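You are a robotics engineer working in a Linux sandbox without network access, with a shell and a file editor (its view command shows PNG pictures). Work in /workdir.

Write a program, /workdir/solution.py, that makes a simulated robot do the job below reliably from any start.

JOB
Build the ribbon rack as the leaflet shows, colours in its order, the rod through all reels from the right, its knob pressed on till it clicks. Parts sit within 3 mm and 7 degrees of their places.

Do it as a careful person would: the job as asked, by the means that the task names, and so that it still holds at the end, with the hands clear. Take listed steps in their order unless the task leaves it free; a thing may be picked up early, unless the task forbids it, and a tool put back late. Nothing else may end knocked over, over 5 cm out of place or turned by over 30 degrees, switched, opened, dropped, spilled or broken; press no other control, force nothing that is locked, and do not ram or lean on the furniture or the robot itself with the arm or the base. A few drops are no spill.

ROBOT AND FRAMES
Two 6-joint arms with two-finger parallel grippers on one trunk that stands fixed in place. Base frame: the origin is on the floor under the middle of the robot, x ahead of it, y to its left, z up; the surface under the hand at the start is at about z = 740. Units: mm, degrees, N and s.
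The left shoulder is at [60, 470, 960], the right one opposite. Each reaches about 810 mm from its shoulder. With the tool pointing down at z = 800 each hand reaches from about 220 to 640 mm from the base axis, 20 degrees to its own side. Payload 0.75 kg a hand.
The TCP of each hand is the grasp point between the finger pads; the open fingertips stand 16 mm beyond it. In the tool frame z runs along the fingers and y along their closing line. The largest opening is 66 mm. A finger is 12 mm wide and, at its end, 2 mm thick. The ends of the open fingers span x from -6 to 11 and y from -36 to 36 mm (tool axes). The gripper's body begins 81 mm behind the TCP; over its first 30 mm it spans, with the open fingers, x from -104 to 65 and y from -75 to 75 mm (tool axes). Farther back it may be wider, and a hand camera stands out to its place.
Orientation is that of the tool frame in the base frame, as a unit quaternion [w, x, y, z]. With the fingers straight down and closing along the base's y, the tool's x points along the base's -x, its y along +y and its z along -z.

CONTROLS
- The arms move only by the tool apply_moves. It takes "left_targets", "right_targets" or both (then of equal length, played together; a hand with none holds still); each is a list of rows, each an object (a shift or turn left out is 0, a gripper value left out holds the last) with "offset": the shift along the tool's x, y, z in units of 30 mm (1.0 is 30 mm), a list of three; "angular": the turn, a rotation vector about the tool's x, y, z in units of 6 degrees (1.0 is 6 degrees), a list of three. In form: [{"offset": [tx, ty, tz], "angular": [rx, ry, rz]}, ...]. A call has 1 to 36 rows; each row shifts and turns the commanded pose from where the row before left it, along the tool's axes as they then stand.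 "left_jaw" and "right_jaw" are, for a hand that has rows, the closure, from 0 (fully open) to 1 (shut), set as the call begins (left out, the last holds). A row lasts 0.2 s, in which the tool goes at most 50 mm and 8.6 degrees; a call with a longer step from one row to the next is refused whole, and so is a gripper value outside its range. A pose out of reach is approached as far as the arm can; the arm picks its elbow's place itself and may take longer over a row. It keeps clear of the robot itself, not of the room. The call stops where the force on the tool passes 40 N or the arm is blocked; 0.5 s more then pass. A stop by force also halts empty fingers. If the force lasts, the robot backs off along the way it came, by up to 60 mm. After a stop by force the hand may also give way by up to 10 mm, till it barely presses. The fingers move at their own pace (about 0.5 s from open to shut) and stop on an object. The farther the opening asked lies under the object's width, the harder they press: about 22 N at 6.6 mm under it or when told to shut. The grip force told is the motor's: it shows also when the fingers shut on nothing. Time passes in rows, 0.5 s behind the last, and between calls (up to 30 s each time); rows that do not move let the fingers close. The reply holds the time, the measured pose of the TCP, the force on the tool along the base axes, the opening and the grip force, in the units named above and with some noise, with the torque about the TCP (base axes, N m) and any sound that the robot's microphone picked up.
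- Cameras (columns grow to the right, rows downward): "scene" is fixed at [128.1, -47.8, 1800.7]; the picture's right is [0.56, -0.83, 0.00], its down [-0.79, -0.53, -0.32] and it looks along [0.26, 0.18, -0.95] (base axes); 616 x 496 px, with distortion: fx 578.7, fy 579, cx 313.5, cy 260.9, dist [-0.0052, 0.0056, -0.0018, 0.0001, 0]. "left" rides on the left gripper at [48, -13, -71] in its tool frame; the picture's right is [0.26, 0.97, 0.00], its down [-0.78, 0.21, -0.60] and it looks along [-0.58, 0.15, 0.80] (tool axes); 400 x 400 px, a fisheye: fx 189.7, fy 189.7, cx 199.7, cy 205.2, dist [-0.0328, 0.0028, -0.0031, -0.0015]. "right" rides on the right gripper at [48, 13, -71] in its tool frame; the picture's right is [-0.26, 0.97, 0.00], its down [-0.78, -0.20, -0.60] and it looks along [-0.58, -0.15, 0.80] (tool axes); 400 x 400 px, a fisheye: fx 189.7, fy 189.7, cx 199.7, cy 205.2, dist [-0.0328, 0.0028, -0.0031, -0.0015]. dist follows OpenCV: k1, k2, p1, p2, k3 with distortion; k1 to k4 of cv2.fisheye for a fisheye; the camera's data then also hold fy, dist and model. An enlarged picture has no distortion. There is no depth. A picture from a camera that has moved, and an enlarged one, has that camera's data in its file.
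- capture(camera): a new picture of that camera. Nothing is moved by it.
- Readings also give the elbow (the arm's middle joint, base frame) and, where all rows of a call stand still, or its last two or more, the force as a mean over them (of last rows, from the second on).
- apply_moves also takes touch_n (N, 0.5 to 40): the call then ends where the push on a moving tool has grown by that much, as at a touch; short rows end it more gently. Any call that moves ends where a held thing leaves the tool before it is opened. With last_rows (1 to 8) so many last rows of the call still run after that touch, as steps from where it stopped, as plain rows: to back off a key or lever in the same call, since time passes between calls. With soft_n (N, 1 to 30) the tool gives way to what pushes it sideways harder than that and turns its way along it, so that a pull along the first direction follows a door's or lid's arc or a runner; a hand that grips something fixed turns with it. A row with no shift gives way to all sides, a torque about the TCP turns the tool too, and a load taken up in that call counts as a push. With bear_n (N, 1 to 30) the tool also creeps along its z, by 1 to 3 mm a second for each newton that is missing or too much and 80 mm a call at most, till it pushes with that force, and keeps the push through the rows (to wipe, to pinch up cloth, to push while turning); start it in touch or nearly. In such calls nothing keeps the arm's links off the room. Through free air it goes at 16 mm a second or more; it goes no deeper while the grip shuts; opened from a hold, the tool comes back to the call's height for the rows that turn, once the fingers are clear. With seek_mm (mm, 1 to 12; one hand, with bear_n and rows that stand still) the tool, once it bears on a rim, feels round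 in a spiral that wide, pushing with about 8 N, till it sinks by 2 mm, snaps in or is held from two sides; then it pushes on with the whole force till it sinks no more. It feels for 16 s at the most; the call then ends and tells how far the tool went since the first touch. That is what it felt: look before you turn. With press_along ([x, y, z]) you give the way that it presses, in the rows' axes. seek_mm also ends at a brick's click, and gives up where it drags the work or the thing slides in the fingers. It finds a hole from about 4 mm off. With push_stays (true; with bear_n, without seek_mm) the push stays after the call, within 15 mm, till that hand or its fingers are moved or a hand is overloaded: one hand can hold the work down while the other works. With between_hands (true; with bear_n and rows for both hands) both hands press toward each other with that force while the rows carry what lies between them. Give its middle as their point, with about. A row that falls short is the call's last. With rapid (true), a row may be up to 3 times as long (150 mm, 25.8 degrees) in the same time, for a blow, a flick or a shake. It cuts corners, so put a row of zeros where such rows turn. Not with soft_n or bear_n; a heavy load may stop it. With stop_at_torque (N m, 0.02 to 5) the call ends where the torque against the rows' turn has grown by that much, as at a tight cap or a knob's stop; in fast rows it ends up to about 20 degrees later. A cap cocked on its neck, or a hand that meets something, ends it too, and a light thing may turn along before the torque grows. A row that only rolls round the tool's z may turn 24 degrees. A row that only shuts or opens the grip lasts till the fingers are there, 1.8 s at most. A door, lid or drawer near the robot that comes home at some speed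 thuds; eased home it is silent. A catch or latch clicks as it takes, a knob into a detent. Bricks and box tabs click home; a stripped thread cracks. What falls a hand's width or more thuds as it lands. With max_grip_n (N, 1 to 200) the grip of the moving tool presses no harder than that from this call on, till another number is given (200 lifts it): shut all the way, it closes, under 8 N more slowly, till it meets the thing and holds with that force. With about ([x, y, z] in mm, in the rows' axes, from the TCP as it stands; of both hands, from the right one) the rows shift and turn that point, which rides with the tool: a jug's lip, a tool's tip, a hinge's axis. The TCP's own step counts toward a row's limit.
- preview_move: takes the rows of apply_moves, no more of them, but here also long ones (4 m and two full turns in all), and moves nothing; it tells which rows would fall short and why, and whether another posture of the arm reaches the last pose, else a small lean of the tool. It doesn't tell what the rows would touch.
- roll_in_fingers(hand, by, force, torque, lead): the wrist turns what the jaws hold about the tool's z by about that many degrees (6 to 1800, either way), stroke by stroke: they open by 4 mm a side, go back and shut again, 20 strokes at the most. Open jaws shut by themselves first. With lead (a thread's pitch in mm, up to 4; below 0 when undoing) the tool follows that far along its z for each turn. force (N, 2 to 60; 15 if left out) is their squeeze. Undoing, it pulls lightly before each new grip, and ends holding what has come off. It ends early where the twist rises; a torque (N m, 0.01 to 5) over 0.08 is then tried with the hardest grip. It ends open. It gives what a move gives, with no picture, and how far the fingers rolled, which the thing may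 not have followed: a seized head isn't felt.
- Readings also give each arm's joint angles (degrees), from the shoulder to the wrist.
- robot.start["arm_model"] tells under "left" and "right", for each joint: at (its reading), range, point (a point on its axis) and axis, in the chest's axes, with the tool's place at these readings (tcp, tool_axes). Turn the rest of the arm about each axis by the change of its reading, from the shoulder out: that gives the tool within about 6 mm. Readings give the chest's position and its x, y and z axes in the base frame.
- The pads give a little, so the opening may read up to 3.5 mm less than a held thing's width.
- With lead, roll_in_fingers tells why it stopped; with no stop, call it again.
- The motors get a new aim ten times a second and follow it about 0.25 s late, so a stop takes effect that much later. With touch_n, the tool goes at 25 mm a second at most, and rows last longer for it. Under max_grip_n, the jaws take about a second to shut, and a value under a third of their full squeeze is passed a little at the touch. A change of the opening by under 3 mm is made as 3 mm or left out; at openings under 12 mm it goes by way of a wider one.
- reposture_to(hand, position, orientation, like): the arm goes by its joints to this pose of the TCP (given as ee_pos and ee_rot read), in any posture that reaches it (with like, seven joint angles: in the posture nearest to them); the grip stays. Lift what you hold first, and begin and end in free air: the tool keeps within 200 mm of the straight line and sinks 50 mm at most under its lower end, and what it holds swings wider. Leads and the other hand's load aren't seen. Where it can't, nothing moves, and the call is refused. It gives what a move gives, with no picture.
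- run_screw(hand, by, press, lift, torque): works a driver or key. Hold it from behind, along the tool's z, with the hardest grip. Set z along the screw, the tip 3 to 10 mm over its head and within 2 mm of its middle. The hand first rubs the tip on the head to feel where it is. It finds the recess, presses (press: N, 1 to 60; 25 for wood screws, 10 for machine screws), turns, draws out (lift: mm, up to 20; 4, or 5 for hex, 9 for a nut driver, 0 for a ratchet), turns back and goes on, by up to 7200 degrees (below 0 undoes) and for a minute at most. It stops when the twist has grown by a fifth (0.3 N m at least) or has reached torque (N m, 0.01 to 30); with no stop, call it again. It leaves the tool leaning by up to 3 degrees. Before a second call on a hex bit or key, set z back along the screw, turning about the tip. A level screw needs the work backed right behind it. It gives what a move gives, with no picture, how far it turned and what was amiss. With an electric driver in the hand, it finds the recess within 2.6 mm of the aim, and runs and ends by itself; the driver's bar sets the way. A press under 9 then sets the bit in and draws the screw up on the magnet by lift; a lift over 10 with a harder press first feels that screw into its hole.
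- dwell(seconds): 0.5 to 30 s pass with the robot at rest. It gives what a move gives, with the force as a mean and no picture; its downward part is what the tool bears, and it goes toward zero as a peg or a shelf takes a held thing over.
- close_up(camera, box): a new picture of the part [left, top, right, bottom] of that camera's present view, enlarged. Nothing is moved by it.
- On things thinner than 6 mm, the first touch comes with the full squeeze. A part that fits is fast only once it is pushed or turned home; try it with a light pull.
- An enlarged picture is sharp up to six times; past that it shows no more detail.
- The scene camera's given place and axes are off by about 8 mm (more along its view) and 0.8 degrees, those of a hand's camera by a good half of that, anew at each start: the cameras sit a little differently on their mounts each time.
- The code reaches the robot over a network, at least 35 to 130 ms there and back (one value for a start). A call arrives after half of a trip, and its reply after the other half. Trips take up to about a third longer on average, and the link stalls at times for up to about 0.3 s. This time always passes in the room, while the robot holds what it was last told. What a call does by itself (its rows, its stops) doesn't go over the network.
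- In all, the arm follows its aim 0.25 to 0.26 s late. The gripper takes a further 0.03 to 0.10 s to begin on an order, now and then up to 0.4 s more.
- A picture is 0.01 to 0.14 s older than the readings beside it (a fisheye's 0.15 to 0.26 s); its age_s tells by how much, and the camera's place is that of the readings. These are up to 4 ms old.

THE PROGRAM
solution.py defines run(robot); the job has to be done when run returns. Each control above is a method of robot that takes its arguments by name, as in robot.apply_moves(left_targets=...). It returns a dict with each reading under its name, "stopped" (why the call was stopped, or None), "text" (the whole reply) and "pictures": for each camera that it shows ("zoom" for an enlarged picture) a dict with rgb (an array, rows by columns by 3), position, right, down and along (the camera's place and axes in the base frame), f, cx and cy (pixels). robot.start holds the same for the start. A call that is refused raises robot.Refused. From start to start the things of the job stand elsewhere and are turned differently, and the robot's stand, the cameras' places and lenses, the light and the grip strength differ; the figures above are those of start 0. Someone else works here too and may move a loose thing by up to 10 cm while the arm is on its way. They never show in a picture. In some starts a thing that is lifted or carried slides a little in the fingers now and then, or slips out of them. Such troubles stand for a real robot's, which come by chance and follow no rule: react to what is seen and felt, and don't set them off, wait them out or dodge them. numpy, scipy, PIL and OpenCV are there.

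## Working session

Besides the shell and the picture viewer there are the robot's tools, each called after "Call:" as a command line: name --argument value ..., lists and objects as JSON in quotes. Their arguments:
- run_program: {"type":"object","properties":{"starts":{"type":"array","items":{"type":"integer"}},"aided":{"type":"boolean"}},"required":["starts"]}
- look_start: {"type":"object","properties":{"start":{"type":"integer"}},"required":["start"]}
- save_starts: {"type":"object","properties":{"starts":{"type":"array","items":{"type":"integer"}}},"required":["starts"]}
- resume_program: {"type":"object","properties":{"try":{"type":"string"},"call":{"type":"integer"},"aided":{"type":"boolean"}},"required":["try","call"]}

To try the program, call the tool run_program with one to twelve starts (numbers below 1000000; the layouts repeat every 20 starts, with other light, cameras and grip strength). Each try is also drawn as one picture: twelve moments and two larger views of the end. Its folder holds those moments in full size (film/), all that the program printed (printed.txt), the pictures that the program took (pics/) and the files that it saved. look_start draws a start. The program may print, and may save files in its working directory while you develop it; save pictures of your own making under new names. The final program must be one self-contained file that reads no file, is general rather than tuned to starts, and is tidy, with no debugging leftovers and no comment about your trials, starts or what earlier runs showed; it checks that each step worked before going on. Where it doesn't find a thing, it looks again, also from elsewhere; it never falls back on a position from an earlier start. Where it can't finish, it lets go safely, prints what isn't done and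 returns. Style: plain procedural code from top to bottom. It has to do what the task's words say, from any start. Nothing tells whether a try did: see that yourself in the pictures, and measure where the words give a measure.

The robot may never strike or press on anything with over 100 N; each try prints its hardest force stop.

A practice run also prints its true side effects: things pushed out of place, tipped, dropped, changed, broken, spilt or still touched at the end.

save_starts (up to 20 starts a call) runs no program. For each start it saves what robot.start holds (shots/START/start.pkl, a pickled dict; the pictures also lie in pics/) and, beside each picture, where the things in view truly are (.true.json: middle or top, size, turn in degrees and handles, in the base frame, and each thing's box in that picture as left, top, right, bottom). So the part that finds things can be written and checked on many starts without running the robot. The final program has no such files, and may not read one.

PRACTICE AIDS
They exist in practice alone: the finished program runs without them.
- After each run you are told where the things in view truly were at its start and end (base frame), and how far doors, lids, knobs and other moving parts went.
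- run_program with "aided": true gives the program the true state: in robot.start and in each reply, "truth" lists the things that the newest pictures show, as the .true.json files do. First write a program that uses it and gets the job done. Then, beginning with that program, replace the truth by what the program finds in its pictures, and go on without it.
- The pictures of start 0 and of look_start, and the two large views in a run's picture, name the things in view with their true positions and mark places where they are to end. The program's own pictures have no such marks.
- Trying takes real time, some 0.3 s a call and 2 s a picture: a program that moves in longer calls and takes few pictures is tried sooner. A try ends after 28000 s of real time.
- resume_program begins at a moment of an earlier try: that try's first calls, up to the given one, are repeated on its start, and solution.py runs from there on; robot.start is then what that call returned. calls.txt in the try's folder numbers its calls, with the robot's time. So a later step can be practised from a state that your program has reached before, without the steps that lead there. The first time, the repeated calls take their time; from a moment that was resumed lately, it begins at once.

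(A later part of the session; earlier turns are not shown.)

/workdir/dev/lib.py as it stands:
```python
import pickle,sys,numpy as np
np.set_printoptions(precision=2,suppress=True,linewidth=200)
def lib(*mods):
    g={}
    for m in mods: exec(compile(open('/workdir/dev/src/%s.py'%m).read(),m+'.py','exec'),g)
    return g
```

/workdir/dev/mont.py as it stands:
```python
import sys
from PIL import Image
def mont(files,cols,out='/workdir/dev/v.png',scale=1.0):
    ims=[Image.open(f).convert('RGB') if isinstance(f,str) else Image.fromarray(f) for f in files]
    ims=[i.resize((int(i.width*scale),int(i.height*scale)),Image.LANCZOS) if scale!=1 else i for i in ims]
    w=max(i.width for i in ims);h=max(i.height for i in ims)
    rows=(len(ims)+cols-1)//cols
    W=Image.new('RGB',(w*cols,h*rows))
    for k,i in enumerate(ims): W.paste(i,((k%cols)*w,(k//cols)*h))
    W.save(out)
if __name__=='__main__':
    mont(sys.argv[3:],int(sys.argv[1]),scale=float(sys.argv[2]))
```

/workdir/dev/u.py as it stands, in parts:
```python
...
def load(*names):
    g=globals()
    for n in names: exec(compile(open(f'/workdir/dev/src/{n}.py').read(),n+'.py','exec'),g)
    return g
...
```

Call:
run_program --starts '[0,1,2,3,4,5,6,7,9,10,13,14]' --aided true

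```text
start 0: the program ran to its end; ended at 67 s after 28 calls; force stops 0; side effects: none; picture: runs/020_start0/film.png
truly, at the start (base frame, mm): ribbon rack base middle [445.0, 25.0, 752.0], turned 164.0 degrees; rack end middle [430.0, 492.0, 784.0], turned -81.0 degrees; rack divider middle [436.0, 453.0, 783.0], turned -81.0 degrees; rack divider middle [443.0, 413.0, 783.0], turned -81.0 degrees; rack divider middle [449.0, 374.0, 783.0], turned -81.0 degrees; rack divider middle [455.0, 334.0, 783.0], turned -81.0 degrees; rack end middle [461.0, 295.0, 784.0], turned -81.0 degrees; red satin reel middle [292.0, 263.0, 778.0], turned 82.0 degrees; yellow satin reel middle [314.0, 424.0, 778.0], turned 82.0 degrees; green satin reel middle [285.0, 210.0, 778.0], turned 83.0 degrees; blue satin reel middle [307.0, 370.0, 778.0], turned 82.0 degrees; purple satin reel middle [300.0, 317.0, 778.0], turned 82.0 degrees; reel rod middle [370.0, -266.0, 760.0], turned 29.0 degrees; guide bar middle [454.0, -126.0, 746.0], turned 173.0 degrees; rod knob middle [291.0, 123.0, 750.0], turned 3.0 degrees; slotted stand middle [446.0, 393.0, 750.0], turned -81.0 degrees
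truly, at the end (base frame, mm): ribbon rack base middle [453.0, 108.0, 752.0], turned 163.0 degrees; rack end middle [430.0, 492.0, 784.0], turned -81.0 degrees; rack divider middle [436.0, 453.0, 783.0], turned -81.0 degrees; rack divider middle [443.0, 413.0, 783.0], turned -81.0 degrees; rack divider middle [449.0, 374.0, 783.0], turned -81.0 degrees; rack divider middle [455.0, 334.0, 783.0], turned -81.0 degrees; rack end middle [461.0, 295.0, 784.0], turned -81.0 degrees; red satin reel middle [292.0, 263.0, 778.0], turned 82.0 degrees; yellow satin reel middle [314.0, 424.0, 778.0], turned 82.0 degrees; green satin reel middle [285.0, 210.0, 778.0], turned 83.0 degrees; blue satin reel middle [307.0, 370.0, 778.0], turned 82.0 degrees; purple satin reel middle [300.0, 317.0, 778.0], turned 82.0 degrees; reel rod middle [370.0, -266.0, 760.0], turned 29.0 degrees; guide bar middle [454.0, -126.0, 746.0], turned 173.0 degrees; rod knob middle [510.0, 222.0, 750.0], turned 4.0 degrees; leaflet middle [708.0, 5.0, 873.0], turned -95.0 degrees
TROUBLE Lost('base') 28

start 1: the program ran to its end; ended at 252 s after 145 calls; force stops 0; side effects: none; picture: runs/020_start1/film.png
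truly, at the start (base frame, mm): ribbon rack base middle [331.0, -23.0, 752.0], turned 168.0 degrees; rack end middle [518.0, 297.0, 784.0], turned -109.0 degrees; rack divider middle [505.0, 259.0, 783.0], turned -109.0 degrees; rack divider middle [491.0, 221.0, 783.0], turned -109.0 degrees; rack divider middle [478.0, 184.0, 783.0], turned -109.0 degrees; rack divider middle [465.0, 146.0, 783.0], turned -109.0 degrees; rack end middle [452.0, 108.0, 784.0], turned -109.0 degrees; red satin reel middle [297.0, 277.0, 778.0], turned 100.0 degrees; yellow satin reel middle [269.0, 437.0, 778.0], turned 100.0 degrees; green satin reel middle [307.0, 224.0, 778.0], turned 100.0 degrees; blue satin reel middle [279.0, 384.0, 778.0], turned 100.0 degrees; purple satin reel middle [288.0, 331.0, 778.0], turned 100.0 degrees; reel rod middle [371.0, -322.0, 760.0], turned -20.0 degrees; guide bar middle [332.0, -263.0, 762.0], turned -109.0 degrees; rod knob middle [306.0, 129.0, 750.0], turned -157.0 degrees; slotted stand middle [485.0, 202.0, 750.0], turned -109.0 degrees
truly, at the end (base frame, mm): ribbon rack base middle [340.0, -24.0, 752.0], turned -106.0 degrees; rack end middle [362.0, 53.0, 786.0], turned -106.0 degrees; rack divider middle [569.0, 234.0, 772.0], turned -113.0 degrees; rack divider middle [346.0, -42.0, 785.0], turned -106.0 degrees; rack divider middle [354.0, -12.0, 785.0], turned -106.0 degrees; rack divider middle [363.0, 18.0, 785.0], turned -106.0 degrees; rack end middle [319.0, -101.0, 786.0], turned -106.0 degrees; red satin reel middle [297.0, 277.0, 778.0], turned 100.0 degrees; yellow satin reel middle [269.0, 437.0, 778.0], turned 100.0 degrees; green satin reel middle [307.0, 224.0, 778.0], turned 100.0 degrees; blue satin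 reel middle [279.0, 384.0, 778.0], turned 100.0 degrees; purple satin reel middle [288.0, 331.0, 778.0], turned 100.0 degrees; reel rod middle [371.0, -322.0, 760.0], turned -20.0 degrees; guide bar middle [332.0, -263.0, 762.0], turned -109.0 degrees; rod knob middle [306.0, 129.0, 750.0], turned -157.0 degrees; slotted stand middle [485.0, 203.0, 750.0], turned -109.0 degrees
TROUBLE Trouble('stopped in row 5 (left hand): the held thing left the tool; the commanded pose is now the measured one') 145

start 2: the program ran to its end; ended at 337 s after 209 calls; force stops 0; side effects: none; picture: runs/020_start2/film.png
truly, at the start (base frame, mm): ribbon rack base middle [387.0, -14.0, 752.0], turned 71.0 degrees; rack end middle [444.0, 373.0, 784.0], turned -91.0 degrees; rack divider middle [443.0, 333.0, 783.0], turned -91.0 degrees; rack divider middle [442.0, 293.0, 783.0], turned -91.0 degrees; rack divider middle [441.0, 253.0, 783.0], turned -91.0 degrees; rack divider middle [440.0, 213.0, 783.0], turned -91.0 degrees; rack end middle [439.0, 173.0, 784.0], turned -91.0 degrees; red satin reel middle [259.0, 262.0, 778.0], turned 89.0 degrees; yellow satin reel middle [263.0, 424.0, 778.0], turned 88.0 degrees; green satin reel middle [258.0, 208.0, 778.0], turned 89.0 degrees; blue satin reel middle [262.0, 370.0, 778.0], turned 88.0 degrees; purple satin reel middle [260.0, 316.0, 778.0], turned 89.0 degrees; reel rod middle [280.0, -262.0, 760.0], turned 25.0 degrees; guide bar middle [437.0, -217.0, 746.0], turned 155.0 degrees; rod knob middle [355.0, 243.0, 750.0], turned -52.0 degrees; slotted stand middle [442.0, 273.0, 750.0], turned -91.0 degrees
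truly, at the end (base frame, mm): ribbon rack base middle [386.0, -9.0, 752.0], turned -102.0 degrees; rack end middle [403.0, 69.0, 786.0], turned -102.0 degrees; rack divider middle [386.0, -57.0, 785.0], turned -102.0 degrees; rack divider middle [393.0, -26.0, 785.0], turned -102.0 degrees; rack divider middle [399.0, 4.0, 785.0], turned -102.0 degrees; rack divider middle [406.0, 34.0, 785.0], turned -102.0 degrees; rack end middle [370.0, -88.0, 786.0], turned -102.0 degrees; red satin reel middle [409.0, 50.0, 789.0], turned 168.0 degrees; yellow satin reel middle [402.0, 19.0, 789.0], turned 168.0 degrees; green satin reel middle [396.0, -11.0, 789.0], turned 168.0 degrees; blue satin reel middle [390.0, -41.0, 789.0], turned 170.0 degrees; purple satin reel middle [260.0, 316.0, 779.0], turned 179.0 degrees; reel rod middle [280.0, -262.0, 760.0], turned 25.0 degrees; guide bar middle [437.0, -217.0, 746.0], turned 155.0 degrees; rod knob middle [355.0, 243.0, 750.0], turned -52.0 degrees; rod rest middle [259.0, -287.0, 751.0], turned -64.0 degrees
TROUBLE Trouble('the reel blue does not sit on its ribs') 209

start 3: the program ran to its end; ended at 322 s after 205 calls; force stops 0; side effects: none; picture: runs/020_start3/film.png
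truly, at the start (base frame, mm): ribbon rack base middle [501.0, 16.0, 752.0], turned -12.0 degrees; rack end middle [477.0, 382.0, 784.0], turned -73.0 degrees; rack divider middle [489.0, 344.0, 783.0], turned -73.0 degrees; rack divider middle [500.0, 306.0, 783.0], turned -73.0 degrees; rack divider middle [512.0, 267.0, 783.0], turned -73.0 degrees; rack divider middle [523.0, 229.0, 783.0], turned -73.0 degrees; rack end middle [535.0, 191.0, 784.0], turned -73.0 degrees; red satin reel middle [316.0, 304.0, 778.0], turned 89.0 degrees; yellow satin reel middle [318.0, 466.0, 778.0], turned 89.0 degrees; green satin reel middle [315.0, 250.0, 778.0], turned 89.0 degrees; blue satin reel middle [317.0, 412.0, 778.0], turned 89.0 degrees; purple satin reel middle [316.0, 358.0, 778.0], turned 89.0 degrees; reel rod middle [328.0, -239.0, 760.0], turned -7.0 degrees; guide bar middle [443.0, -246.0, 746.0], turned -74.0 degrees; rod knob middle [259.0, 106.0, 750.0], turned 84.0 degrees; rod rest middle [297.0, -249.0, 751.0], turned -96.0 degrees
truly, at the end (base frame, mm): ribbon rack base middle [459.0, 35.0, 752.0], turned -109.0 degrees; rack end middle [484.0, 111.0, 786.0], turned -109.0 degrees; rack divider middle [454.0, -12.0, 785.0], turned -109.0 degrees; rack divider middle [463.0, 17.0, 785.0], turned -109.0 degrees; rack divider middle [473.0, 47.0, 785.0], turned -109.0 degrees; rack divider middle [483.0, 76.0, 785.0], turned -109.0 degrees; rack end middle [433.0, -41.0, 786.0], turned -109.0 degrees; red satin reel middle [488.0, 90.0, 789.0], turned -19.0 degrees; yellow satin reel middle [477.0, 61.0, 789.0], turned 161.0 degrees; green satin reel middle [468.0, 31.0, 789.0], turned -18.0 degrees; blue satin reel middle [316.0, 416.0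, 779.0], turned -1.0 degrees; purple satin reel middle [315.0, 358.0, 779.0], turned 179.0 degrees; reel rod middle [328.0, -239.0, 760.0], turned -7.0 degrees; guide bar middle [443.0, -246.0, 746.0], turned -74.0 degrees; rod knob middle [259.0, 106.0, 750.0], turned 84.0 degrees; reel cradle middle [315.0, 358.0, 747.0], turned -91.0 degrees
TROUBLE Trouble('stopped in row 5 (left hand): the held thing left the tool; the commanded pose is now the measured one') 205

start 4: the program ran to its end; ended at 42 s after 18 calls; force stops 0; side effects: none; picture: runs/020_start4/film.png
truly, at the start (base frame, mm): ribbon rack base middle [498.0, -14.0, 752.0], turned -107.0 degrees; rack end middle [591.0, 424.0, 784.0], turned -109.0 degrees; rack divider middle [578.0, 386.0, 783.0], turned -109.0 degrees; rack divider middle [565.0, 348.0, 783.0], turned -109.0 degrees; rack divider middle [552.0, 310.0, 783.0], turned -109.0 degrees; rack divider middle [539.0, 272.0, 783.0], turned -109.0 degrees; rack end middle [526.0, 234.0, 784.0], turned -109.0 degrees; red satin reel middle [338.0, 257.0, 778.0], turned 72.0 degrees; yellow satin reel middle [389.0, 411.0, 778.0], turned 71.0 degrees; green satin reel middle [321.0, 206.0, 778.0], turned 72.0 degrees; blue satin reel middle [372.0, 359.0, 778.0], turned 71.0 degrees; purple satin reel middle [355.0, 308.0, 778.0], turned 71.0 degrees; reel rod middle [387.0, -273.0, 760.0], turned 3.0 degrees; guide bar middle [486.0, -315.0, 746.0], turned 104.0 degrees; rod knob middle [370.0, 9.0, 750.0], turned -137.0 degrees; slotted stand middle [559.0, 329.0, 750.0], turned -109.0 degrees
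truly, at the end (base frame, mm): ribbon rack base middle [525.0, 76.0, 752.0], turned -108.0 degrees; rack end middle [591.0, 424.0, 784.0], turned -109.0 degrees; rack divider middle [578.0, 386.0, 783.0], turned -109.0 degrees; rack divider middle [565.0, 348.0, 783.0], turned -109.0 degrees; rack divider middle [552.0, 310.0, 783.0], turned -109.0 degrees; rack divider middle [539.0, 272.0, 783.0], turned -109.0 degrees; rack end middle [526.0, 234.0, 784.0], turned -109.0 degrees; red satin reel middle [338.0, 257.0, 778.0], turned 72.0 degrees; yellow satin reel middle [389.0, 411.0, 778.0], turned 71.0 degrees; green satin reel middle [321.0, 206.0, 778.0], turned 72.0 degrees; blue satin reel middle [372.0, 359.0, 778.0], turned 71.0 degrees; purple satin reel middle [355.0, 308.0, 778.0], turned 71.0 degrees; reel rod middle [387.0, -273.0, 760.0], turned 3.0 degrees; guide bar middle [486.0, -315.0, 746.0], turned 104.0 degrees; rod knob middle [370.0, 9.0, 750.0], turned -137.0 degrees; leaflet middle [801.0, 10.0, 873.0], turned -100.0 degrees
TROUBLE Lost('base') 18

start 5: the program ran to its end; ended at 295 s after 174 calls; force stops 0; side effects: none; picture: runs/020_start5/film.png
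truly, at the start (base frame, mm): ribbon rack base middle [449.0, -22.0, 752.0], turned 100.0 degrees; rack end middle [542.0, 344.0, 784.0], turned -81.0 degrees; rack divider middle [549.0, 305.0, 783.0], turned -81.0 degrees; rack divider middle [555.0, 265.0, 783.0], turned -81.0 degrees; rack divider middle [561.0, 226.0, 783.0], turned -81.0 degrees; rack divider middle [568.0, 187.0, 783.0], turned -81.0 degrees; rack end middle [574.0, 147.0, 784.0], turned -81.0 degrees; red satin reel middle [382.0, 274.0, 778.0], turned 75.0 degrees; yellow satin reel middle [423.0, 431.0, 778.0], turned 75.0 degrees; green satin reel middle [368.0, 222.0, 778.0], turned 76.0 degrees; blue satin reel middle [409.0, 378.0, 778.0], turned 75.0 degrees; purple satin reel middle [396.0, 326.0, 778.0], turned 75.0 degrees; reel rod middle [444.0, -322.0, 760.0], turned -1.0 degrees; guide bar middle [384.0, -335.0, 762.0], turned -90.0 degrees; rod knob middle [303.0, 102.0, 750.0], turned 42.0 degrees; reel cradle middle [396.0, 326.0, 747.0], turned -105.0 degrees
truly, at the end (base frame, mm): ribbon rack base middle [416.0, -18.0, 752.0], turned -111.0 degrees; rack end middle [445.0, 57.0, 786.0], turned -111.0 degrees; rack divider middle [410.0, -65.0, 785.0], turned -111.0 degrees; rack divider middle [420.0, -36.0, 785.0], turned -110.0 degrees; rack divider middle [431.0, -7.0, 785.0], turned -111.0 degrees; rack divider middle [442.0, 22.0, 785.0], turned -111.0 degrees; rack end middle [388.0, -93.0, 786.0], turned -110.0 degrees; red satin reel middle [448.0, 37.0, 789.0], turned -21.0 degrees; yellow satin reel middle [423.0, 431.0, 778.0], turned -15.0 degrees; green satin reel middle [369.0, 222.0, 778.0], turned -15.0 degrees; blue satin reel middle [409.0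, 378.0, 778.0], turned 166.0 degrees; purple satin reel middle [396.0, 326.0, 778.0], turned 166.0 degrees; reel rod middle [444.0, -322.0, 760.0], turned -1.0 degrees; guide bar middle [384.0, -335.0, 762.0], turned -90.0 degrees; rod knob middle [303.0, 102.0, 750.0], turned 42.0 degrees; slotted stand middle [558.0, 246.0, 750.0], turned -81.0 degrees
TROUBLE Trouble('the reel red does not sit on its ribs') 174

start 6: the program ran to its end; ended at 578 s after 355 calls; force stops 0; side effects: rack rod is still touched; picture: runs/020_start6/film.png
truly, at the start (base frame, mm): ribbon rack base middle [453.0, -69.0, 752.0], turned 70.0 degrees; rack end middle [486.0, 320.0, 784.0], turned -84.0 degrees; rack divider middle [491.0, 280.0, 783.0], turned -84.0 degrees; rack divider middle [495.0, 240.0, 783.0], turned -84.0 degrees; rack divider middle [500.0, 201.0, 783.0], turned -84.0 degrees; rack divider middle [504.0, 161.0, 783.0], turned -84.0 degrees; rack end middle [508.0, 121.0, 784.0], turned -84.0 degrees; red satin reel middle [229.0, 98.0, 778.0], turned 90.0 degrees; yellow satin reel middle [229.0, 260.0, 778.0], turned 90.0 degrees; green satin reel middle [229.0, 44.0, 778.0], turned 90.0 degrees; blue satin reel middle [229.0, 206.0, 778.0], turned 90.0 degrees; purple satin reel middle [229.0, 152.0, 778.0], turned 90.0 degrees; reel rod middle [325.0, -342.0, 760.0], turned -8.0 degrees; guide bar middle [285.0, -191.0, 746.0], turned -103.0 degrees; rod knob middle [299.0, -3.0, 750.0], turned -119.0 degrees; rod rest middle [294.0, -351.0, 751.0], turned -97.0 degrees
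truly, at the end (base frame, mm): ribbon rack base middle [392.0, -24.0, 752.0], turned -112.0 degrees; rack end middle [423.0, 51.0, 786.0], turned -112.0 degrees; rack divider middle [384.0, -68.0, 785.0], turned -112.0 degrees; rack divider middle [397.0, -40.0, 785.0], turned -112.0 degrees; rack divider middle [408.0, -11.0, 785.0], turned -112.0 degrees; rack divider middle [420.0, 17.0, 785.0], turned -112.0 degrees; rack end middle [363.0, -94.0, 787.0], turned -112.0 degrees; red satin reel middle [427.0, 32.0, 790.0], turned -29.0 degrees; yellow satin reel middle [416.0, 4.0, 790.0], turned -44.0 degrees; green satin reel middle [404.0, -24.0, 791.0], turned -35.0 degrees; blue satin reel middle [392.0, -53.0, 791.0], turned -30.0 degrees; purple satin reel middle [380.0, -81.0, 792.0], turned -36.0 degrees; reel rod middle [403.0, -26.0, 793.0], turned 110.0 degrees; guide bar middle [330.0, -200.0, 746.0], turned -13.0 degrees; rod knob middle [440.0, 63.0, 792.0], turned 158.0 degrees; rod rest middle [294.0, -351.0, 751.0], turned -97.0 degrees
TROUBLE Trouble('the camera does not show the rod in the fingers') 355

start 7: the program ran to its end; ended at 42 s after 15 calls; force stops 0; side effects: none; picture: runs/020_start7/film.png
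truly, at the start (base frame, mm): ribbon rack base middle [457.0, -72.0, 752.0], turned 11.0 degrees; rack end middle [512.0, 250.0, 784.0], turned -103.0 degrees; rack divider middle [503.0, 211.0, 783.0], turned -103.0 degrees; rack divider middle [494.0, 172.0, 783.0], turned -103.0 degrees; rack divider middle [486.0, 133.0, 783.0], turned -103.0 degrees; rack divider middle [477.0, 94.0, 783.0], turned -103.0 degrees; rack end middle [468.0, 55.0, 784.0], turned -103.0 degrees; red satin reel middle [302.0, 169.0, 778.0], turned 67.0 degrees; yellow satin reel middle [366.0, 318.0, 778.0], turned 67.0 degrees; green satin reel middle [280.0, 120.0, 778.0], turned 67.0 degrees; blue satin reel middle [344.0, 268.0, 778.0], turned 67.0 degrees; purple satin reel middle [323.0, 219.0, 778.0], turned 67.0 degrees; reel rod middle [325.0, -284.0, 760.0], turned -4.0 degrees; guide bar middle [420.0, -332.0, 746.0], turned 79.0 degrees; rod knob middle [267.0, -8.0, 750.0], turned 108.0 degrees; reel cradle middle [323.0, 219.0, 747.0], turned -113.0 degrees
truly, at the end (base frame, mm): ribbon rack base middle [457.0, -72.0, 752.0], turned 11.0 degrees; rack end middle [512.0, 250.0, 784.0], turned -103.0 degrees; rack divider middle [503.0, 211.0, 783.0], turned -103.0 degrees; rack divider middle [494.0, 172.0, 783.0], turned -103.0 degrees; rack divider middle [486.0, 133.0, 783.0], turned -103.0 degrees; rack divider middle [477.0, 94.0, 783.0], turned -103.0 degrees; rack end middle [468.0, 55.0, 784.0], turned -103.0 degrees; red satin reel middle [302.0, 169.0, 778.0], turned 67.0 degrees; yellow satin reel middle [366.0, 318.0, 778.0], turned 67.0 degrees; green satin reel middle [280.0, 120.0, 778.0], turned 67.0 degrees; blue satin reel middle [344.0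, 268.0, 778.0], turned 67.0 degrees; purple satin reel middle [323.0, 219.0, 778.0], turned 67.0 degrees; reel rod middle [325.0, -284.0, 760.0], turned -4.0 degrees; guide bar middle [420.0, -332.0, 746.0], turned 79.0 degrees; rod knob middle [332.0, 1.0, 750.0], turned 115.0 degrees; reel cradle middle [323.0, 219.0, 747.0], turned -113.0 degrees
TROUBLE Lost('knob') 15

start 9: the program ran to its end; ended at 502 s after 300 calls; force stops 0; side effects: rack rod is still touched; picture: runs/020_start9/film.png
truly, at the start (base frame, mm): ribbon rack base middle [420.0, -39.0, 752.0], turned 121.0 degrees; rack end middle [585.0, 368.0, 784.0], turned -97.0 degrees; rack divider middle [580.0, 328.0, 783.0], turned -97.0 degrees; rack divider middle [575.0, 289.0, 783.0], turned -97.0 degrees; rack divider middle [570.0, 249.0, 783.0], turned -97.0 degrees; rack divider middle [565.0, 209.0, 783.0], turned -97.0 degrees; rack end middle [560.0, 170.0, 784.0], turned -97.0 degrees; red satin reel middle [330.0, 240.0, 778.0], turned 83.0 degrees; yellow satin reel middle [350.0, 401.0, 778.0], turned 83.0 degrees; green satin reel middle [323.0, 186.0, 778.0], turned 83.0 degrees; blue satin reel middle [343.0, 347.0, 778.0], turned 83.0 degrees; purple satin reel middle [336.0, 293.0, 778.0], turned 83.0 degrees; reel rod middle [444.0, -340.0, 760.0], turned -28.0 degrees; guide bar middle [384.0, -325.0, 762.0], turned -117.0 degrees; rod knob middle [459.0, 107.0, 750.0], turned 82.0 degrees; rod rest middle [411.0, -338.0, 751.0], turned -117.0 degrees
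truly, at the end (base frame, mm): ribbon rack base middle [390.0, -24.0, 752.0], turned -112.0 degrees; rack end middle [421.0, 51.0, 786.0], turned -112.0 degrees; rack divider middle [383.0, -68.0, 785.0], turned -112.0 degrees; rack divider middle [395.0, -39.0, 785.0], turned -112.0 degrees; rack divider middle [407.0, -11.0, 785.0], turned -112.0 degrees; rack divider middle [418.0, 18.0, 785.0], turned -112.0 degrees; rack end middle [362.0, -95.0, 788.0], turned -112.0 degrees; red satin reel middle [425.0, 32.0, 790.0], turned -33.0 degrees; yellow satin reel middle [414.0, 5.0, 791.0], turned -52.0 degrees; green satin reel middle [402.0, -24.0, 791.0], turned -54.0 degrees; blue satin reel middle [391.0, -52.0, 792.0], turned -179.0 degrees; purple satin reel middle [379.0, -81.0, 792.0], turned -57.0 degrees; reel rod middle [401.0, -26.0, 793.0], turned 6.0 degrees; guide bar middle [384.0, -325.0, 762.0], turned -117.0 degrees; rod knob middle [438.0, 63.0, 791.0], turned -21.0 degrees; rod rest middle [411.0, -338.0, 751.0], turned -117.0 degrees
TROUBLE Trouble('the camera does not show the rod in the fingers') 300

start 10: the program ran to its end; ended at 490 s after 310 calls; force stops 0; side effects: rack rod is still touched; picture: runs/020_start10/film.png
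truly, at the start (base frame, mm): ribbon rack base middle [488.0, 31.0, 752.0], turned -134.0 degrees; rack end middle [553.0, 404.0, 784.0], turned -104.0 degrees; rack divider middle [544.0, 365.0, 783.0], turned -104.0 degrees; rack divider middle [534.0, 326.0, 783.0], turned -104.0 degrees; rack divider middle [525.0, 288.0, 783.0], turned -104.0 degrees; rack divider middle [515.0, 249.0, 783.0], turned -104.0 degrees; rack end middle [506.0, 210.0, 784.0], turned -104.0 degrees; red satin reel middle [316.0, 278.0, 778.0], turned 70.0 degrees; yellow satin reel middle [371.0, 431.0, 778.0], turned 70.0 degrees; green satin reel middle [297.0, 228.0, 778.0], turned 70.0 degrees; blue satin reel middle [353.0, 380.0, 778.0], turned 70.0 degrees; purple satin reel middle [334.0, 329.0, 778.0], turned 70.0 degrees; reel rod middle [366.0, -294.0, 760.0], turned -35.0 degrees; guide bar middle [491.0, -221.0, 746.0], turned -92.0 degrees; rod knob middle [326.0, 23.0, 750.0], turned -117.0 degrees; reel cradle middle [334.0, 329.0, 747.0], turned -110.0 degrees
truly, at the end (base frame, mm): ribbon rack base middle [462.0, 26.0, 752.0], turned -108.0 degrees; rack end middle [487.0, 102.0, 786.0], turned -108.0 degrees; rack divider middle [458.0, -19.0, 785.0], turned -108.0 degrees; rack divider middle [468.0, 10.0, 785.0], turned -108.0 degrees; rack divider middle [477.0, 40.0, 785.0], turned -108.0 degrees; rack divider middle [487.0, 69.0, 785.0], turned -108.0 degrees; rack end middle [438.0, -49.0, 786.0], turned -108.0 degrees; red satin reel middle [492.0, 84.0, 789.0], turned -22.0 degrees; yellow satin reel middle [483.0, 55.0, 790.0], turned -175.0 degrees; green satin reel middle [474.0, 26.0, 790.0], turned -40.0 degrees; blue satin reel middle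 [464.0, -4.0, 790.0], turned -31.0 degrees; purple satin reel middle [455.0, -33.0, 791.0], turned -40.0 degrees; reel rod middle [472.0, 22.0, 792.0], turned 74.0 degrees; guide bar middle [491.0, -221.0, 746.0], turned -92.0 degrees; rod knob middle [502.0, 115.0, 792.0], turned -18.0 degrees; rod rest middle [334.0, -288.0, 751.0], turned -124.0 degrees
TROUBLE Trouble('the camera does not show the rod in the fingers') 310

start 13: the program ran to its end; ended at 33 s after 15 calls; force stops 0; side effects: none; picture: runs/020_start13/film.png
truly, at the start (base frame, mm): ribbon rack base middle [386.0, 114.0, 752.0], turned 1.0 degrees; rack end middle [413.0, 487.0, 784.0], turned -84.0 degrees; rack divider middle [417.0, 447.0, 783.0], turned -84.0 degrees; rack divider middle [421.0, 407.0, 783.0], turned -84.0 degrees; rack divider middle [425.0, 367.0, 783.0], turned -84.0 degrees; rack divider middle [429.0, 327.0, 783.0], turned -84.0 degrees; rack end middle [433.0, 287.0, 784.0], turned -84.0 degrees; red satin reel middle [233.0, 278.0, 778.0], turned 81.0 degrees; yellow satin reel middle [259.0, 438.0, 778.0], turned 81.0 degrees; green satin reel middle [224.0, 224.0, 778.0], turned 81.0 degrees; blue satin reel middle [250.0, 384.0, 778.0], turned 81.0 degrees; purple satin reel middle [242.0, 331.0, 778.0], turned 81.0 degrees; reel rod middle [360.0, -223.0, 760.0], turned -19.0 degrees; guide bar middle [320.0, -81.0, 746.0], turned 179.0 degrees; rod knob middle [240.0, 107.0, 750.0], turned -102.0 degrees; slotted stand middle [423.0, 387.0, 750.0], turned -84.0 degrees
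truly, at the end (base frame, mm): ribbon rack base middle [386.0, 114.0, 752.0], turned 1.0 degrees; rack end middle [413.0, 487.0, 784.0], turned -84.0 degrees; rack divider middle [417.0, 447.0, 783.0], turned -84.0 degrees; rack divider middle [421.0, 407.0, 783.0], turned -84.0 degrees; rack divider middle [425.0, 367.0, 783.0], turned -84.0 degrees; rack divider middle [429.0, 327.0, 783.0], turned -84.0 degrees; rack end middle [433.0, 287.0, 784.0], turned -84.0 degrees; red satin reel middle [233.0, 278.0, 778.0], turned 81.0 degrees; yellow satin reel middle [259.0, 438.0, 778.0], turned 81.0 degrees; green satin reel middle [224.0, 224.0, 778.0], turned 81.0 degrees; blue satin reel middle [250.0, 384.0, 778.0], turned 81.0 degrees; purple satin reel middle [242.0, 331.0, 778.0], turned 81.0 degrees; reel rod middle [360.0, -223.0, 760.0], turned -19.0 degrees; guide bar middle [320.0, -81.0, 746.0], turned 179.0 degrees; rod knob middle [243.0, 161.0, 750.0], turned -102.0 degrees; reel cradle middle [242.0, 331.0, 747.0], turned -99.0 degrees
TROUBLE Lost('knob') 15

start 14: the program ran to its end; ended at 317 s after 175 calls; force stops 0; side effects: none; picture: runs/020_start14/film.png
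truly, at the start (base frame, mm): ribbon rack base middle [354.0, -127.0, 752.0], turned -138.0 degrees; rack end middle [457.0, 313.0, 784.0], turned -73.0 degrees; rack divider middle [469.0, 275.0, 783.0], turned -73.0 degrees; rack divider middle [481.0, 236.0, 783.0], turned -73.0 degrees; rack divider middle [493.0, 198.0, 783.0], turned -73.0 degrees; rack divider middle [505.0, 160.0, 783.0], turned -73.0 degrees; rack end middle [517.0, 122.0, 784.0], turned -73.0 degrees; red satin reel middle [272.0, 163.0, 778.0], turned 103.0 degrees; yellow satin reel middle [235.0, 320.0, 778.0], turned 103.0 degrees; green satin reel middle [284.0, 110.0, 778.0], turned 103.0 degrees; blue satin reel middle [248.0, 268.0, 778.0], turned 103.0 degrees; purple satin reel middle [260.0, 215.0, 778.0], turned 103.0 degrees; reel rod middle [421.0, -371.0, 760.0], turned 24.0 degrees; guide bar middle [372.0, -409.0, 762.0], turned -65.0 degrees; rod knob middle [359.0, 31.0, 750.0], turned 54.0 degrees; reel cradle middle [260.0, 215.0, 747.0], turned -77.0 degrees
truly, at the end (base frame, mm): ribbon rack base middle [388.0, -26.0, 752.0], turned -110.0 degrees; rack end middle [416.0, 49.0, 786.0], turned -110.0 degrees; rack divider middle [382.0, -73.0, 785.0], turned -111.0 degrees; rack divider middle [392.0, -44.0, 785.0], turned -110.0 degrees; rack divider middle [403.0, -15.0, 785.0], turned -110.0 degrees; rack divider middle [414.0, 14.0, 785.0], turned -110.0 degrees; rack end middle [361.0, -101.0, 786.0], turned -110.0 degrees; red satin reel middle [419.0, 28.0, 789.0], turned -20.0 degrees; yellow satin reel middle [235.0, 320.0, 778.0], turned -167.0 degrees; green satin reel middle [284.0, 110.0, 778.0], turned -167.0 degrees; blue satin reel middle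 [247.0, 268.0, 778.0], turned 13.0 degrees; purple satin reel middle [260.0, 215.0, 778.0], turned 13.0 degrees; reel rod middle [421.0, -371.0, 760.0], turned 24.0 degrees; guide bar middle [372.0, -409.0, 762.0], turned -65.0 degrees; rod knob middle [247.0, 0.0, 750.0], turned 53.0 degrees; slotted stand middle [487.0, 218.0, 750.0], turned -73.0 degrees
TROUBLE Trouble('the reel red does not sit on its ribs') 175
```

```bash
cd /workdir; for n in 1 3; do echo == $n; cut -c1-190 runs/020_start$n/log.txt | tail -14; done; for n in 2 5 14; do echo == $n; cut -c1-190 runs/020_start$n/log.txt | tail -7; done; grep -h "press\|heard" runs/020_start{6,9,10}/log.txt | cut -c1-170
```

```text
== 1
[136]   match left divider 2 n 128 m 0.69 odd 0.8 chg [-0.03  0.59 -0.54 -0.05 -0.22  0.08] sd [0.25 0.39 0.48 0.5  0.22 0.18] 0.0s
[136]   SEAT divider 2 [-0.02  0.52 -0.52 -0.05 -0.23  0.07]
[136] STEP divider 3
[138]   travel left at [499.6 260.9 863. ] miss [ 1.77 -0.16  1.25] [ 0.21 -0.26  0.16] room 57 w 19.7 4.0s
[139]   match left stand n 294 m 0.67 odd 1.3 chg [-0.61 -0.22 -0.98  0.14  0.07 -0.03] sd [0.06 0.11 0.26 0.17 0.17 0.07] 0.3s
[139]   match left divider 3 n 135 m 0.67 odd 0.4 chg [-0.03  0.32 -0.1  -0.04 -0.12  0.03] sd [0.14 0.32 0.27 0.21 0.12 0.11] 0.0s
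[140]   move left at [500.2 261.8 818.7] miss [ 1.34 -0.99  0.57] [0.09 0.2  0.29] F [0.3, 0.3, 1.8] w 19.7
[141]   match left stand n 275 m 0.64 odd 0.5 chg [ 0.06  0.07 -0.01  0.16 -0.09 -0.02] sd [0.05 0.11 0.22 0.14 0.14 0.07] 0.2s
[141]   match left divider 3 n 132 m 0.66 odd 0.8 chg [-0.06  0.26 -0.06 -0.03  0.13 -0.09] sd [0.11 0.31 0.2  0.19 0.09 0.09] 0.0s
[141]   settle left True 0 from [-1.77 -0.51  0.22] [-0.17  0.06 -0.09] to [-1.77 -0.51  0.22] [-0.17  0.06 -0.09]
[142]   jaw left 0 2.7 33.1
[143]   move left at [500.3 261.8 847.2] miss [0.03 0.42 1.22] [ 0.07 -0.25  0.12] F [-0.3, 1.1, -2.1] w 2.7
[144] STOPPED stopped in row 5 (left hand): the held thing left the tool; the commanded pose is now the measured one
[145] TROUBLE Trouble('stopped in row 5 (left hand): the held thing left the tool; the commanded pose is now the measured one')
== 3
[196]   match left reel green n 101 m 0.69 odd 2.3 chg [ 0.7  -0.21 -1.3  -0.    1.83 -0.08] sd [0.44 0.12 0.43 0.25 0.54 0.38] 0.1s
[196]   SEAT reel green [ 0.64 -0.2  -1.26  0.    1.78 -0.08]
[196] STEP blue
[198]   travel left at [318.5 410.6 836.3] miss [ 0.43 -0.93 -0.84] [-0.32  0.2  -0.21] room 78 w 66.1 3.1s
[199]   match left cradle n 73 m 0.73 odd 0.6 chg [ 0.11 -0.27  0.7  -0.11 -0.07 -0.09] sd [1.29 0.11 0.47 0.26 0.3  0.08] 0.3s
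[199]   match left reel blue n 257 m 0.72 odd 1.6 chg [-0.42  0.09 -0.57  0.01  0.08  0.14] sd [0.06 0.04 0.14 0.26 0.1  0.11] 0.1s
[200]   move left at [318.8 410.  790.5] miss [ 0.28 -0.06 -0.28] [ 0.12 -0.22  0.29] F [0.4, 0.3, 2.1] w 66.1
[201]   match left cradle n 52 m 0.72 odd 2.4 chg [-0.02 -0.06  0.81  0.26  0.04  0.04] sd [0.94 0.24 0.4  0.23 0.28 0.18] 0.3s
[201]   match left reel blue n 251 m 0.72 odd 3.0 chg [ 0.02  0.2  -0.58 -0.02  0.08 -0.05] sd [0.05 0.03 0.07 0.24 0.09 0.11] 0.1s
[201]   settle left True 0 from [ 0.04  0.46 -0.21] [-0.47  0.12 -0.18] to [ 0.04  0.46 -0.21] [-0.47  0.12 -0.18]
[202]   jaw left 0 56.8 33.2
[203]   move left at [317.9 412.4 817.8] miss [ 0.95 -2.    1.44] [-0.01 -0.14 -0.19] F [0.3, -1.0, -2.6] w 56.8
[204] STOPPED stopped in row 5 (left hand): the held thing left the tool; the commanded pose is now the measured one
[205] TROUBLE Trouble('stopped in row 5 (left hand): the held thing left the tool; the commanded pose is now the measured one')
== 2
[206]   move left at [387.1 -39.7 801.1] miss [ 0.28 -0.19 -0.02] [-0.23  0.07  0.07] F [1.0, 0.9, 2.4] w 56.7
[207]   jaw left 66 66.0 0.0
[208]   move left at [388.1 -34.7 860.1] miss [-0.36 -1.07 -0.34] [-0.3   0.16 -0.39] F [0.5, -0.1, -2.0] w 66.0
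[209]   match left base n 179 m 0.77 odd 1.2 chg [-0.07  0.17  0.92 -0.03 -0.04 -0.04] sd [0.12 0.09 0.22 0.25 0.21 0.09] 0.3s
[209]   match left reel blue n 89 m 0.71 odd 5.2 chg [ 0.45  0.49 -3.17 -0.02  2.37  0.16] sd [0.47 0.14 0.48 0.25 0.62 0.46] 0.0s
[209]   SEAT reel blue [ 0.39  0.46 -3.08  0.    2.3   0.15]
[209] TROUBLE Trouble('the reel blue does not sit on its ribs')
== 5
[171]   move left at [443.1  32.1 801.8] miss [ 0.84  0.32 -0.71] [-0.29  0.22  0.22] F [0.0, -1.0, 1.1] w 56.9
[172]   jaw left 66 66.0 0.1
[173]   move left at [441.6  34.  855.2] miss [-0.43 -0.04  1.72] [-0.02 -0.04 -0.16] F [1.1, -0.7, -2.3] w 66.0
[174]   match left base n 263 m 0.64 odd 2.4 chg [-0.15  0.28  1.31 -0.1  -0.03 -0.03] sd [0.13 0.14 0.27 0.25 0.19 0.1 ] 0.2s
[174]   match left reel red n 59 m 0.69 odd 5.8 chg [ 1.16  0.01 -3.54 -0.02  1.8  -0.28] sd [0.57 0.2  0.77 0.26 0.82 0.56] 0.0s
[174]   SEAT reel red [ 1.09 -0.01 -3.44  0.    1.78 -0.28]
[174] TROUBLE Trouble('the reel red does not sit on its ribs')
== 14
[172]   move left at [419.4  22.5 800.3] miss [ 0.37 -0.68 -0.11] [-0.06 -0.16 -0.46] F [1.4, -0.7, 3.0] w 57.0
[173]   jaw left 66 66.0 0.0
[174]   move left at [418.1  23.1 859.5] miss [ 0.52 -0.51  0.86] [-0.23 -0.07  0.  ] F [0.4, -1.3, -2.1] w 66.0
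[175]   match left base n 268 m 0.71 odd 0.3 chg [-0.18 -0.29 -0.26 -0.04  0.12 -0.07] sd [0.12 0.15 0.27 0.25 0.19 0.1 ] 0.2s
[175]   match left reel red n 72 m 0.66 odd 5.7 chg [ 1.17  0.   -4.   -0.02  1.04 -0.35] sd [0.53 0.19 0.72 0.26 0.79 0.49] 0.0s
[175]   SEAT reel red [ 1.09 -0.02 -3.87 -0.    1.04 -0.34]
[175] TROUBLE Trouble('the reel red does not sit on its ribs')
[343]   press 2 True knob [-3.56 -0.18  0.95] rod [-2.29 -0.92 -0.16] [-1.21, 1.83, -1.09] [-2.08, -2.58, 1.79]
[344]   press 4 True knob [-3.57  0.14  1.4 ] rod [-2.42 -0.85  0.05] [1.24, 3.88, -1.49] [-2.22, -5.02, -0.7]
[345]   press 6 True knob [-3.76  0.03  1.92] rod [-2.69 -0.77  0.26] [-0.51, 7.33, -1.0] [-2.98, -6.71, -0.69]
[346]   press 8 True knob [-4.1   0.33  1.92] rod [-3.01 -0.76  0.49] [0.56, 9.01, 0.5] [-3.52, -8.67, -1.08]
[347]   press 10 True knob [-3.82  0.47  1.91] rod [-2.78 -0.77  0.25] [2.09, 8.66, -0.15] [-4.77, -9.24, -0.75]
[348]   press 12 True knob [-3.46  1.22  1.69] rod [-2.8  -0.99  0.44] [2.9, 10.57, -0.11] [-6.36, -12.67, -0.87]
[349]   press 14 True knob [-3.63  1.36  1.59] rod [-3.03 -0.94  0.56] [4.01, 13.69, 1.3] [-6.18, -14.14, -1.08]
[350] TEXT ['heard: snap']
[350]   press 16 True knob [-3.38  1.04  1.5 ] rod [-3.51 -0.61  0.59] [4.18, 16.14, 1.07] [-7.25, -16.53, -0.69]
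[288]   press 2 True knob [-3.52 -1.06 -0.76] rod [-0.76 -0.41 -0.44] [-0.03, 1.34, 0.69] [-1.02, -1.85, -0.93]
[289]   press 4 True knob [-4.49 -0.79 -1.17] rod [-1.41 -0.28  0.25] [0.09, 4.98, 0.33] [-1.58, -3.88, -2.0]
[290]   press 6 True knob [-4.08 -0.72 -0.76] rod [-1.06 -0.4  -0.11] [0.22, 5.4, -1.12] [-2.09, -5.35, -1.41]
[291]   press 8 True knob [-4.22 -0.56 -0.65] rod [-1.08 -0.46 -0.05] [2.71, 6.44, -1.92] [-3.2, -6.99, -1.82]
[292]   press 10 True knob [-4.43  0.    0.07] rod [-1.75  0.07  0.62] [2.37, 10.87, -1.39] [-4.16, -9.89, -1.68]
[293]   press 12 True knob [-5.38  0.28  0.68] rod [-2.67  0.44  0.84] [2.19, 12.96, -1.18] [-5.4, -11.77, -1.42]
[294]   press 14 True knob [-5.27  0.54  0.99] rod [-2.48  0.32  0.71] [4.61, 12.56, -1.4] [-5.27, -11.42, -1.42]
[295] TEXT ['heard: snap']
[295]   press 16 True knob [-4.71  0.87  1.42] rod [-2.64  0.14  0.92] [5.0, 13.89, -1.33] [-5.89, -14.73, -2.08]
[297]   press 2 True knob [-5.05 -1.53  0.58] rod [-0.25  0.8   0.16] [1.61, -0.78, -0.87] [0.08, -0.26, 0.12]
[298]   press 4 True knob [-1.28 -2.33  1.54] rod [-0.19  0.4   0.14] [-0.68, 3.24, -0.75] [-1.26, -3.38, -0.4]
[299]   press 6 True knob [-1.73 -0.31  1.63] rod [-0.41  0.37  0.26] [-1.77, 6.66, -0.06] [-0.2, -4.77, -0.94]
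[300]   press 8 True knob [-1.94  0.36  2.32] rod [-0.57  0.5   0.27] [-1.02, 9.09, 0.15] [-1.15, -6.42, -0.85]
[301]   press 10 True knob [-1.8   0.93  2.53] rod [-0.44  0.69  0.4 ] [-2.67, 11.18, 0.36] [-3.15, -9.53, -0.96]
[302]   press 12 True knob [-1.78  1.15  2.34] rod [-0.38  0.82  0.4 ] [0.85, 12.34, 1.28] [-3.61, -11.08, -1.3]
[303]   press 14 True knob [-1.94  1.31  2.14] rod [-0.47  1.12  0.75] [2.81, 13.98, 1.39] [-3.62, -12.63, -1.76]
[304]   press 16 True knob [-1.75  1.08  0.92] rod [-0.41  1.15  0.79] [2.2, 14.34, 0.54] [-6.11, -14.86, -0.59]
[305] TEXT ['heard: snap']
[305]   press 18 True knob [-0.99  0.69  0.63] rod [-0.46  1.05  0.87] [4.78, 16.02, 0.67] [-7.94, -17.63, -1.68]
```

View /workdir/runs/020_start1/film.png

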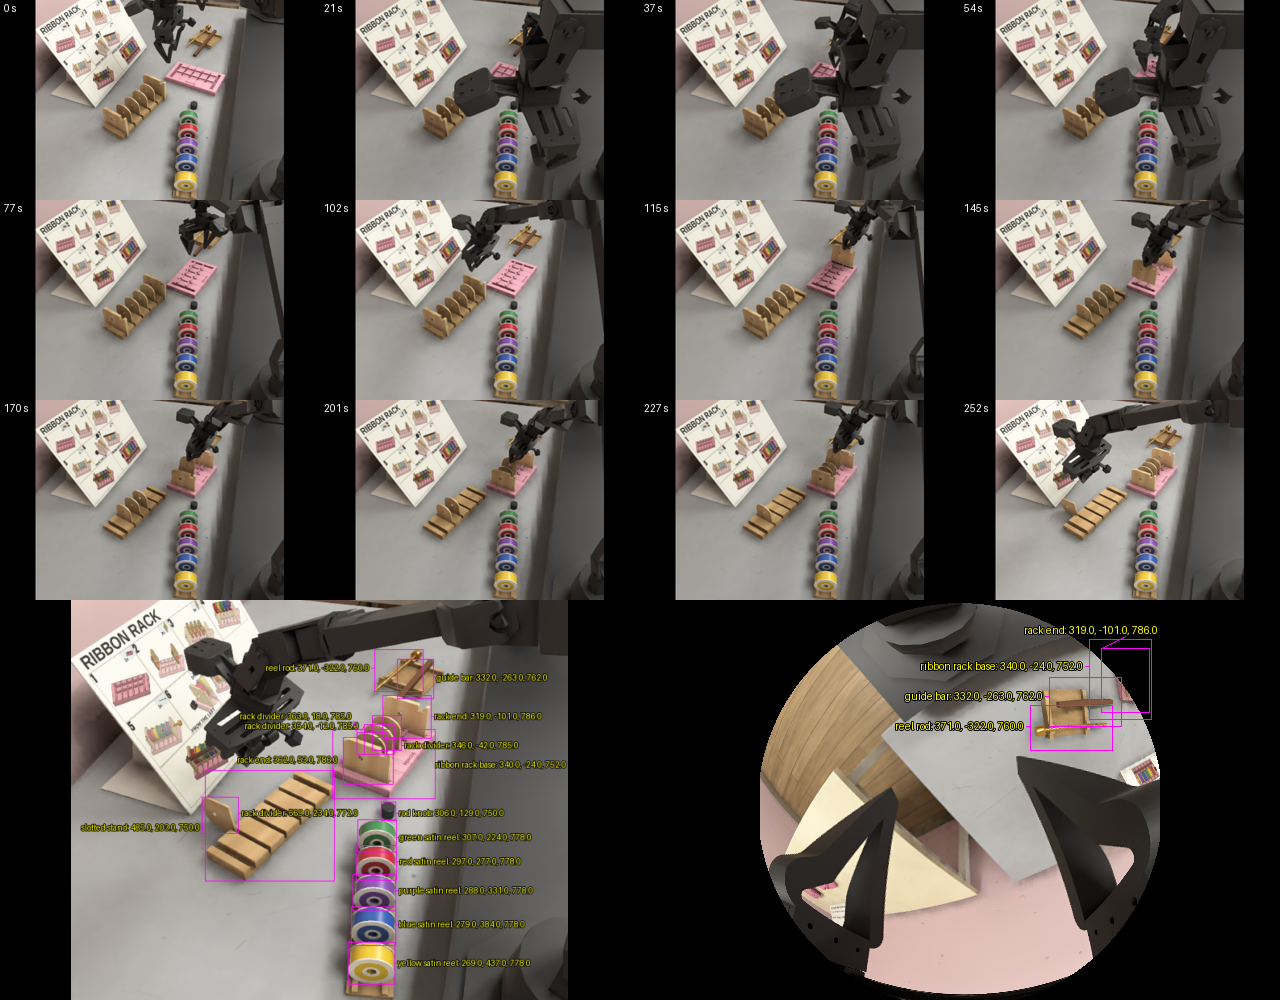

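```bash
cd /workdir/dev; python3 - <<'E'
from lib import *
for n in (1,3):
    c=pickle.load(open('/workdir/runs/020_start%d/calls.pkl'%n,'rb'))['calls']
    for nm,a,r in c[-4:]:
        print(nm,r['time'],r['left_ee_pos'],r['left_grip_width'],r['left_grip_force'],[l for l in r['text'].split('\n') if 'heard' in l or 'stop' in l])
    print(np.array([r['offset'] for r in c[-2][1]['left_targets'][:8]])*30)
    print([t for t in c[-1][2].get('truth',[])][:2])
# slides in the fingers: large 'odd' or changes for held things
import re,glob
for f in sorted(glob.glob('/workdir/runs/020_*/log.txt')):
    L=open(f).read().split('\n')
    for i,l in enumerate(L):
        m=re.search(r'match \w+ (.*?) n (\d+) m ([\d.]+) odd ([\d.]+)',l)
        if m and (float(m[4])>40 or float(m[3])<.45): print(f[14:25],l[:150])
E
python3 mont.py 3 0.8 ../runs/020_start14/ov_0175* ../runs/020_start5/ov_0174* ../runs/020_start2/ov_0209*
```

```text
apply_moves 247.6 [500.9, 258.9, 821.4] 2.7 33.1 []
apply_moves 249.2 [500.9, 258.5, 850.1] 2.7 33.5 []
apply_moves 251.4 [496.8, 248.7, 920.6] 0.0 25.4 ['stopped in row 5 (left hand): the held thing left the tool; the commanded pose is now the measured one']
reposture_to 252.2 [496.6, 248.8, 920.5] 0.0 26.5 []
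[[ -9.43  -1.07 -20.54]
 [ -9.65  -0.37 -21.67]
 [ -9.64  -0.38 -21.68]
 [  0.     0.    -0.  ]
 [ 12.99 -28.23   0.68]
 [  4.76 -29.75   4.4 ]
 [  5.73 -28.74  -2.03]
 [  5.33 -28.52  -1.9 ]]
[{'name': 'ribbon rack base', 'centre': [340.0, -24.0, 752.0], 'size': [200.0, 116.0, 24.0], 'yaw': -106.0, 'tilt': 0, 'foot_top_z': [740.0, 764.0]}, {'name': 'rack end', 'centre': [362.0, 53.0, 786.0], 'size': [9.0, 92.0, 76.0], 'yaw': -106.0, 'tilt': 0, 'foot_top_z': [748.0, 824.0]}]
apply_moves 318.2 [316.4, 410.2, 790.4] 56.8 33.2 []
apply_moves 319.8 [315.4, 412.2, 819.1] 56.8 32.9 []
apply_moves 321.6 [323.5, 390.8, 886.8] 0.0 26.2 ['stopped in row 5 (left hand): the held thing left the tool; the commanded pose is now the measured one']
reposture_to 322.3 [324.2, 390.6, 886.7] 0.0 26.1 []
[[ -1.4   -1.34 -21.25]
 [ -3.36  -0.56 -22.57]
 [ -3.36  -0.62 -22.56]
 [  0.     0.     0.  ]
 [-27.1    8.83   7.58]
 [-26.95   9.18   4.09]
 [-26.97   9.76   4.16]
 [-26.7   10.34   4.27]]
[{'name': 'ribbon rack base', 'centre': [459.0, 35.0, 752.0], 'size': [200.0, 116.0, 24.0], 'yaw': -109.0, 'tilt': 0, 'foot_top_z': [740.0, 764.0]}, {'name': 'rack end', 'centre': [484.0, 111.0, 786.0], 'size': [9.0, 92.0, 76.0], 'yaw': -109.0, 'tilt': 0, 'foot_top_z': [748.0, 824.0]}]
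020_start0/ [27]   match left base n 732 m 0.05 odd 5.8 chg [ 0.81 -2.81  0.63 -0.33 -0.32 -0.1 ] sd [0.77 0.39 0.72 0.33 0.29 0.24] 0.3s
020_start10 [158]   match left reel red n 221 m 0.34 odd 4.8 chg [-0.28 -0.03  0.31 -0.    3.79  0.01] sd [0.13 0.08 0.19 0.9  0.45 0.3 ] 0.2s
020_start13 [14]   match left knob n 114 m 0.04 odd 0.6 chg [ 0.14 -1.86  0.63  0.01 -0.04 -0.03] sd [0.78 0.26 0.53 1.12 0.35 0.35] 0.3s
020_start2/ [163]   match left divider 1 n 16 m 0.37 odd 0.5 chg [-0.16  0.19 -0.03  0.13  0.03  0.01] sd [0.28 0.3  0.54 0.49 0.35 0.25] 0.0s
020_start4/ [17]   match right base n 660 m 0.22 odd 6.0 chg [ 0.17 -1.58  0.4  -0.02  0.11  0.12] sd [0.38 0.21 0.33 0.23 0.19 0.19] 0.7s
020_start5/ [70]   match left end 1 n 247 m 0.43 odd 2.1 chg [-0.38  0.75 -1.15  0.1  -0.19  0.13] sd [0.25 0.38 0.41 0.23 0.2  0.13] 0.1s
020_start5/ [100]   match left divider 0 n 103 m 0.43 odd 5.9 chg [ 1.93 -5.47 -2.33 -4.09 -1.5  -0.36] sd [0.37 2.15 0.6  2.   0.29 0.3 ] 0.0s
020_start6/ [112]   match left divider 0 n 111 m 0.40 odd 10.8 chg [ 1.68 -6.56 -4.14 -4.36 -1.37 -0.22] sd [0.38 2.2  0.62 2.07 0.33 0.28] 0.1s
020_start6/ [171]   match left divider 2 n 103 m 0.42 odd 1.7 chg [ 0.88 -3.73  0.39 -2.59 -0.86  0.75] sd [0.36 2.75 0.97 2.75 0.35 0.3 ] 0.0s
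020_start6/ [201]   match left divider 0 n 21 m 0.44 odd 1.1 chg [ 0.06 -0.51  0.07 -0.37 -0.07  0.05] sd [0.28 0.31 0.63 0.59 0.34 0.25] 0.0s
020_start6/ [215]   match left cradle n 83 m 0.44 odd 1.1 chg [-0.12 -0.31  0.43 -0.05  0.11 -0.05] sd [0.08 0.34 0.64 0.26 0.28 0.15] 0.2s
020_start7/ [14]   match left knob n 114 m 0.02 odd 0.3 chg [ 0.05  1.35  0.79 -0.03  0.01 -0.01] sd [1.03 0.58 0.25 1.14 0.35 0.39] 0.4s
```

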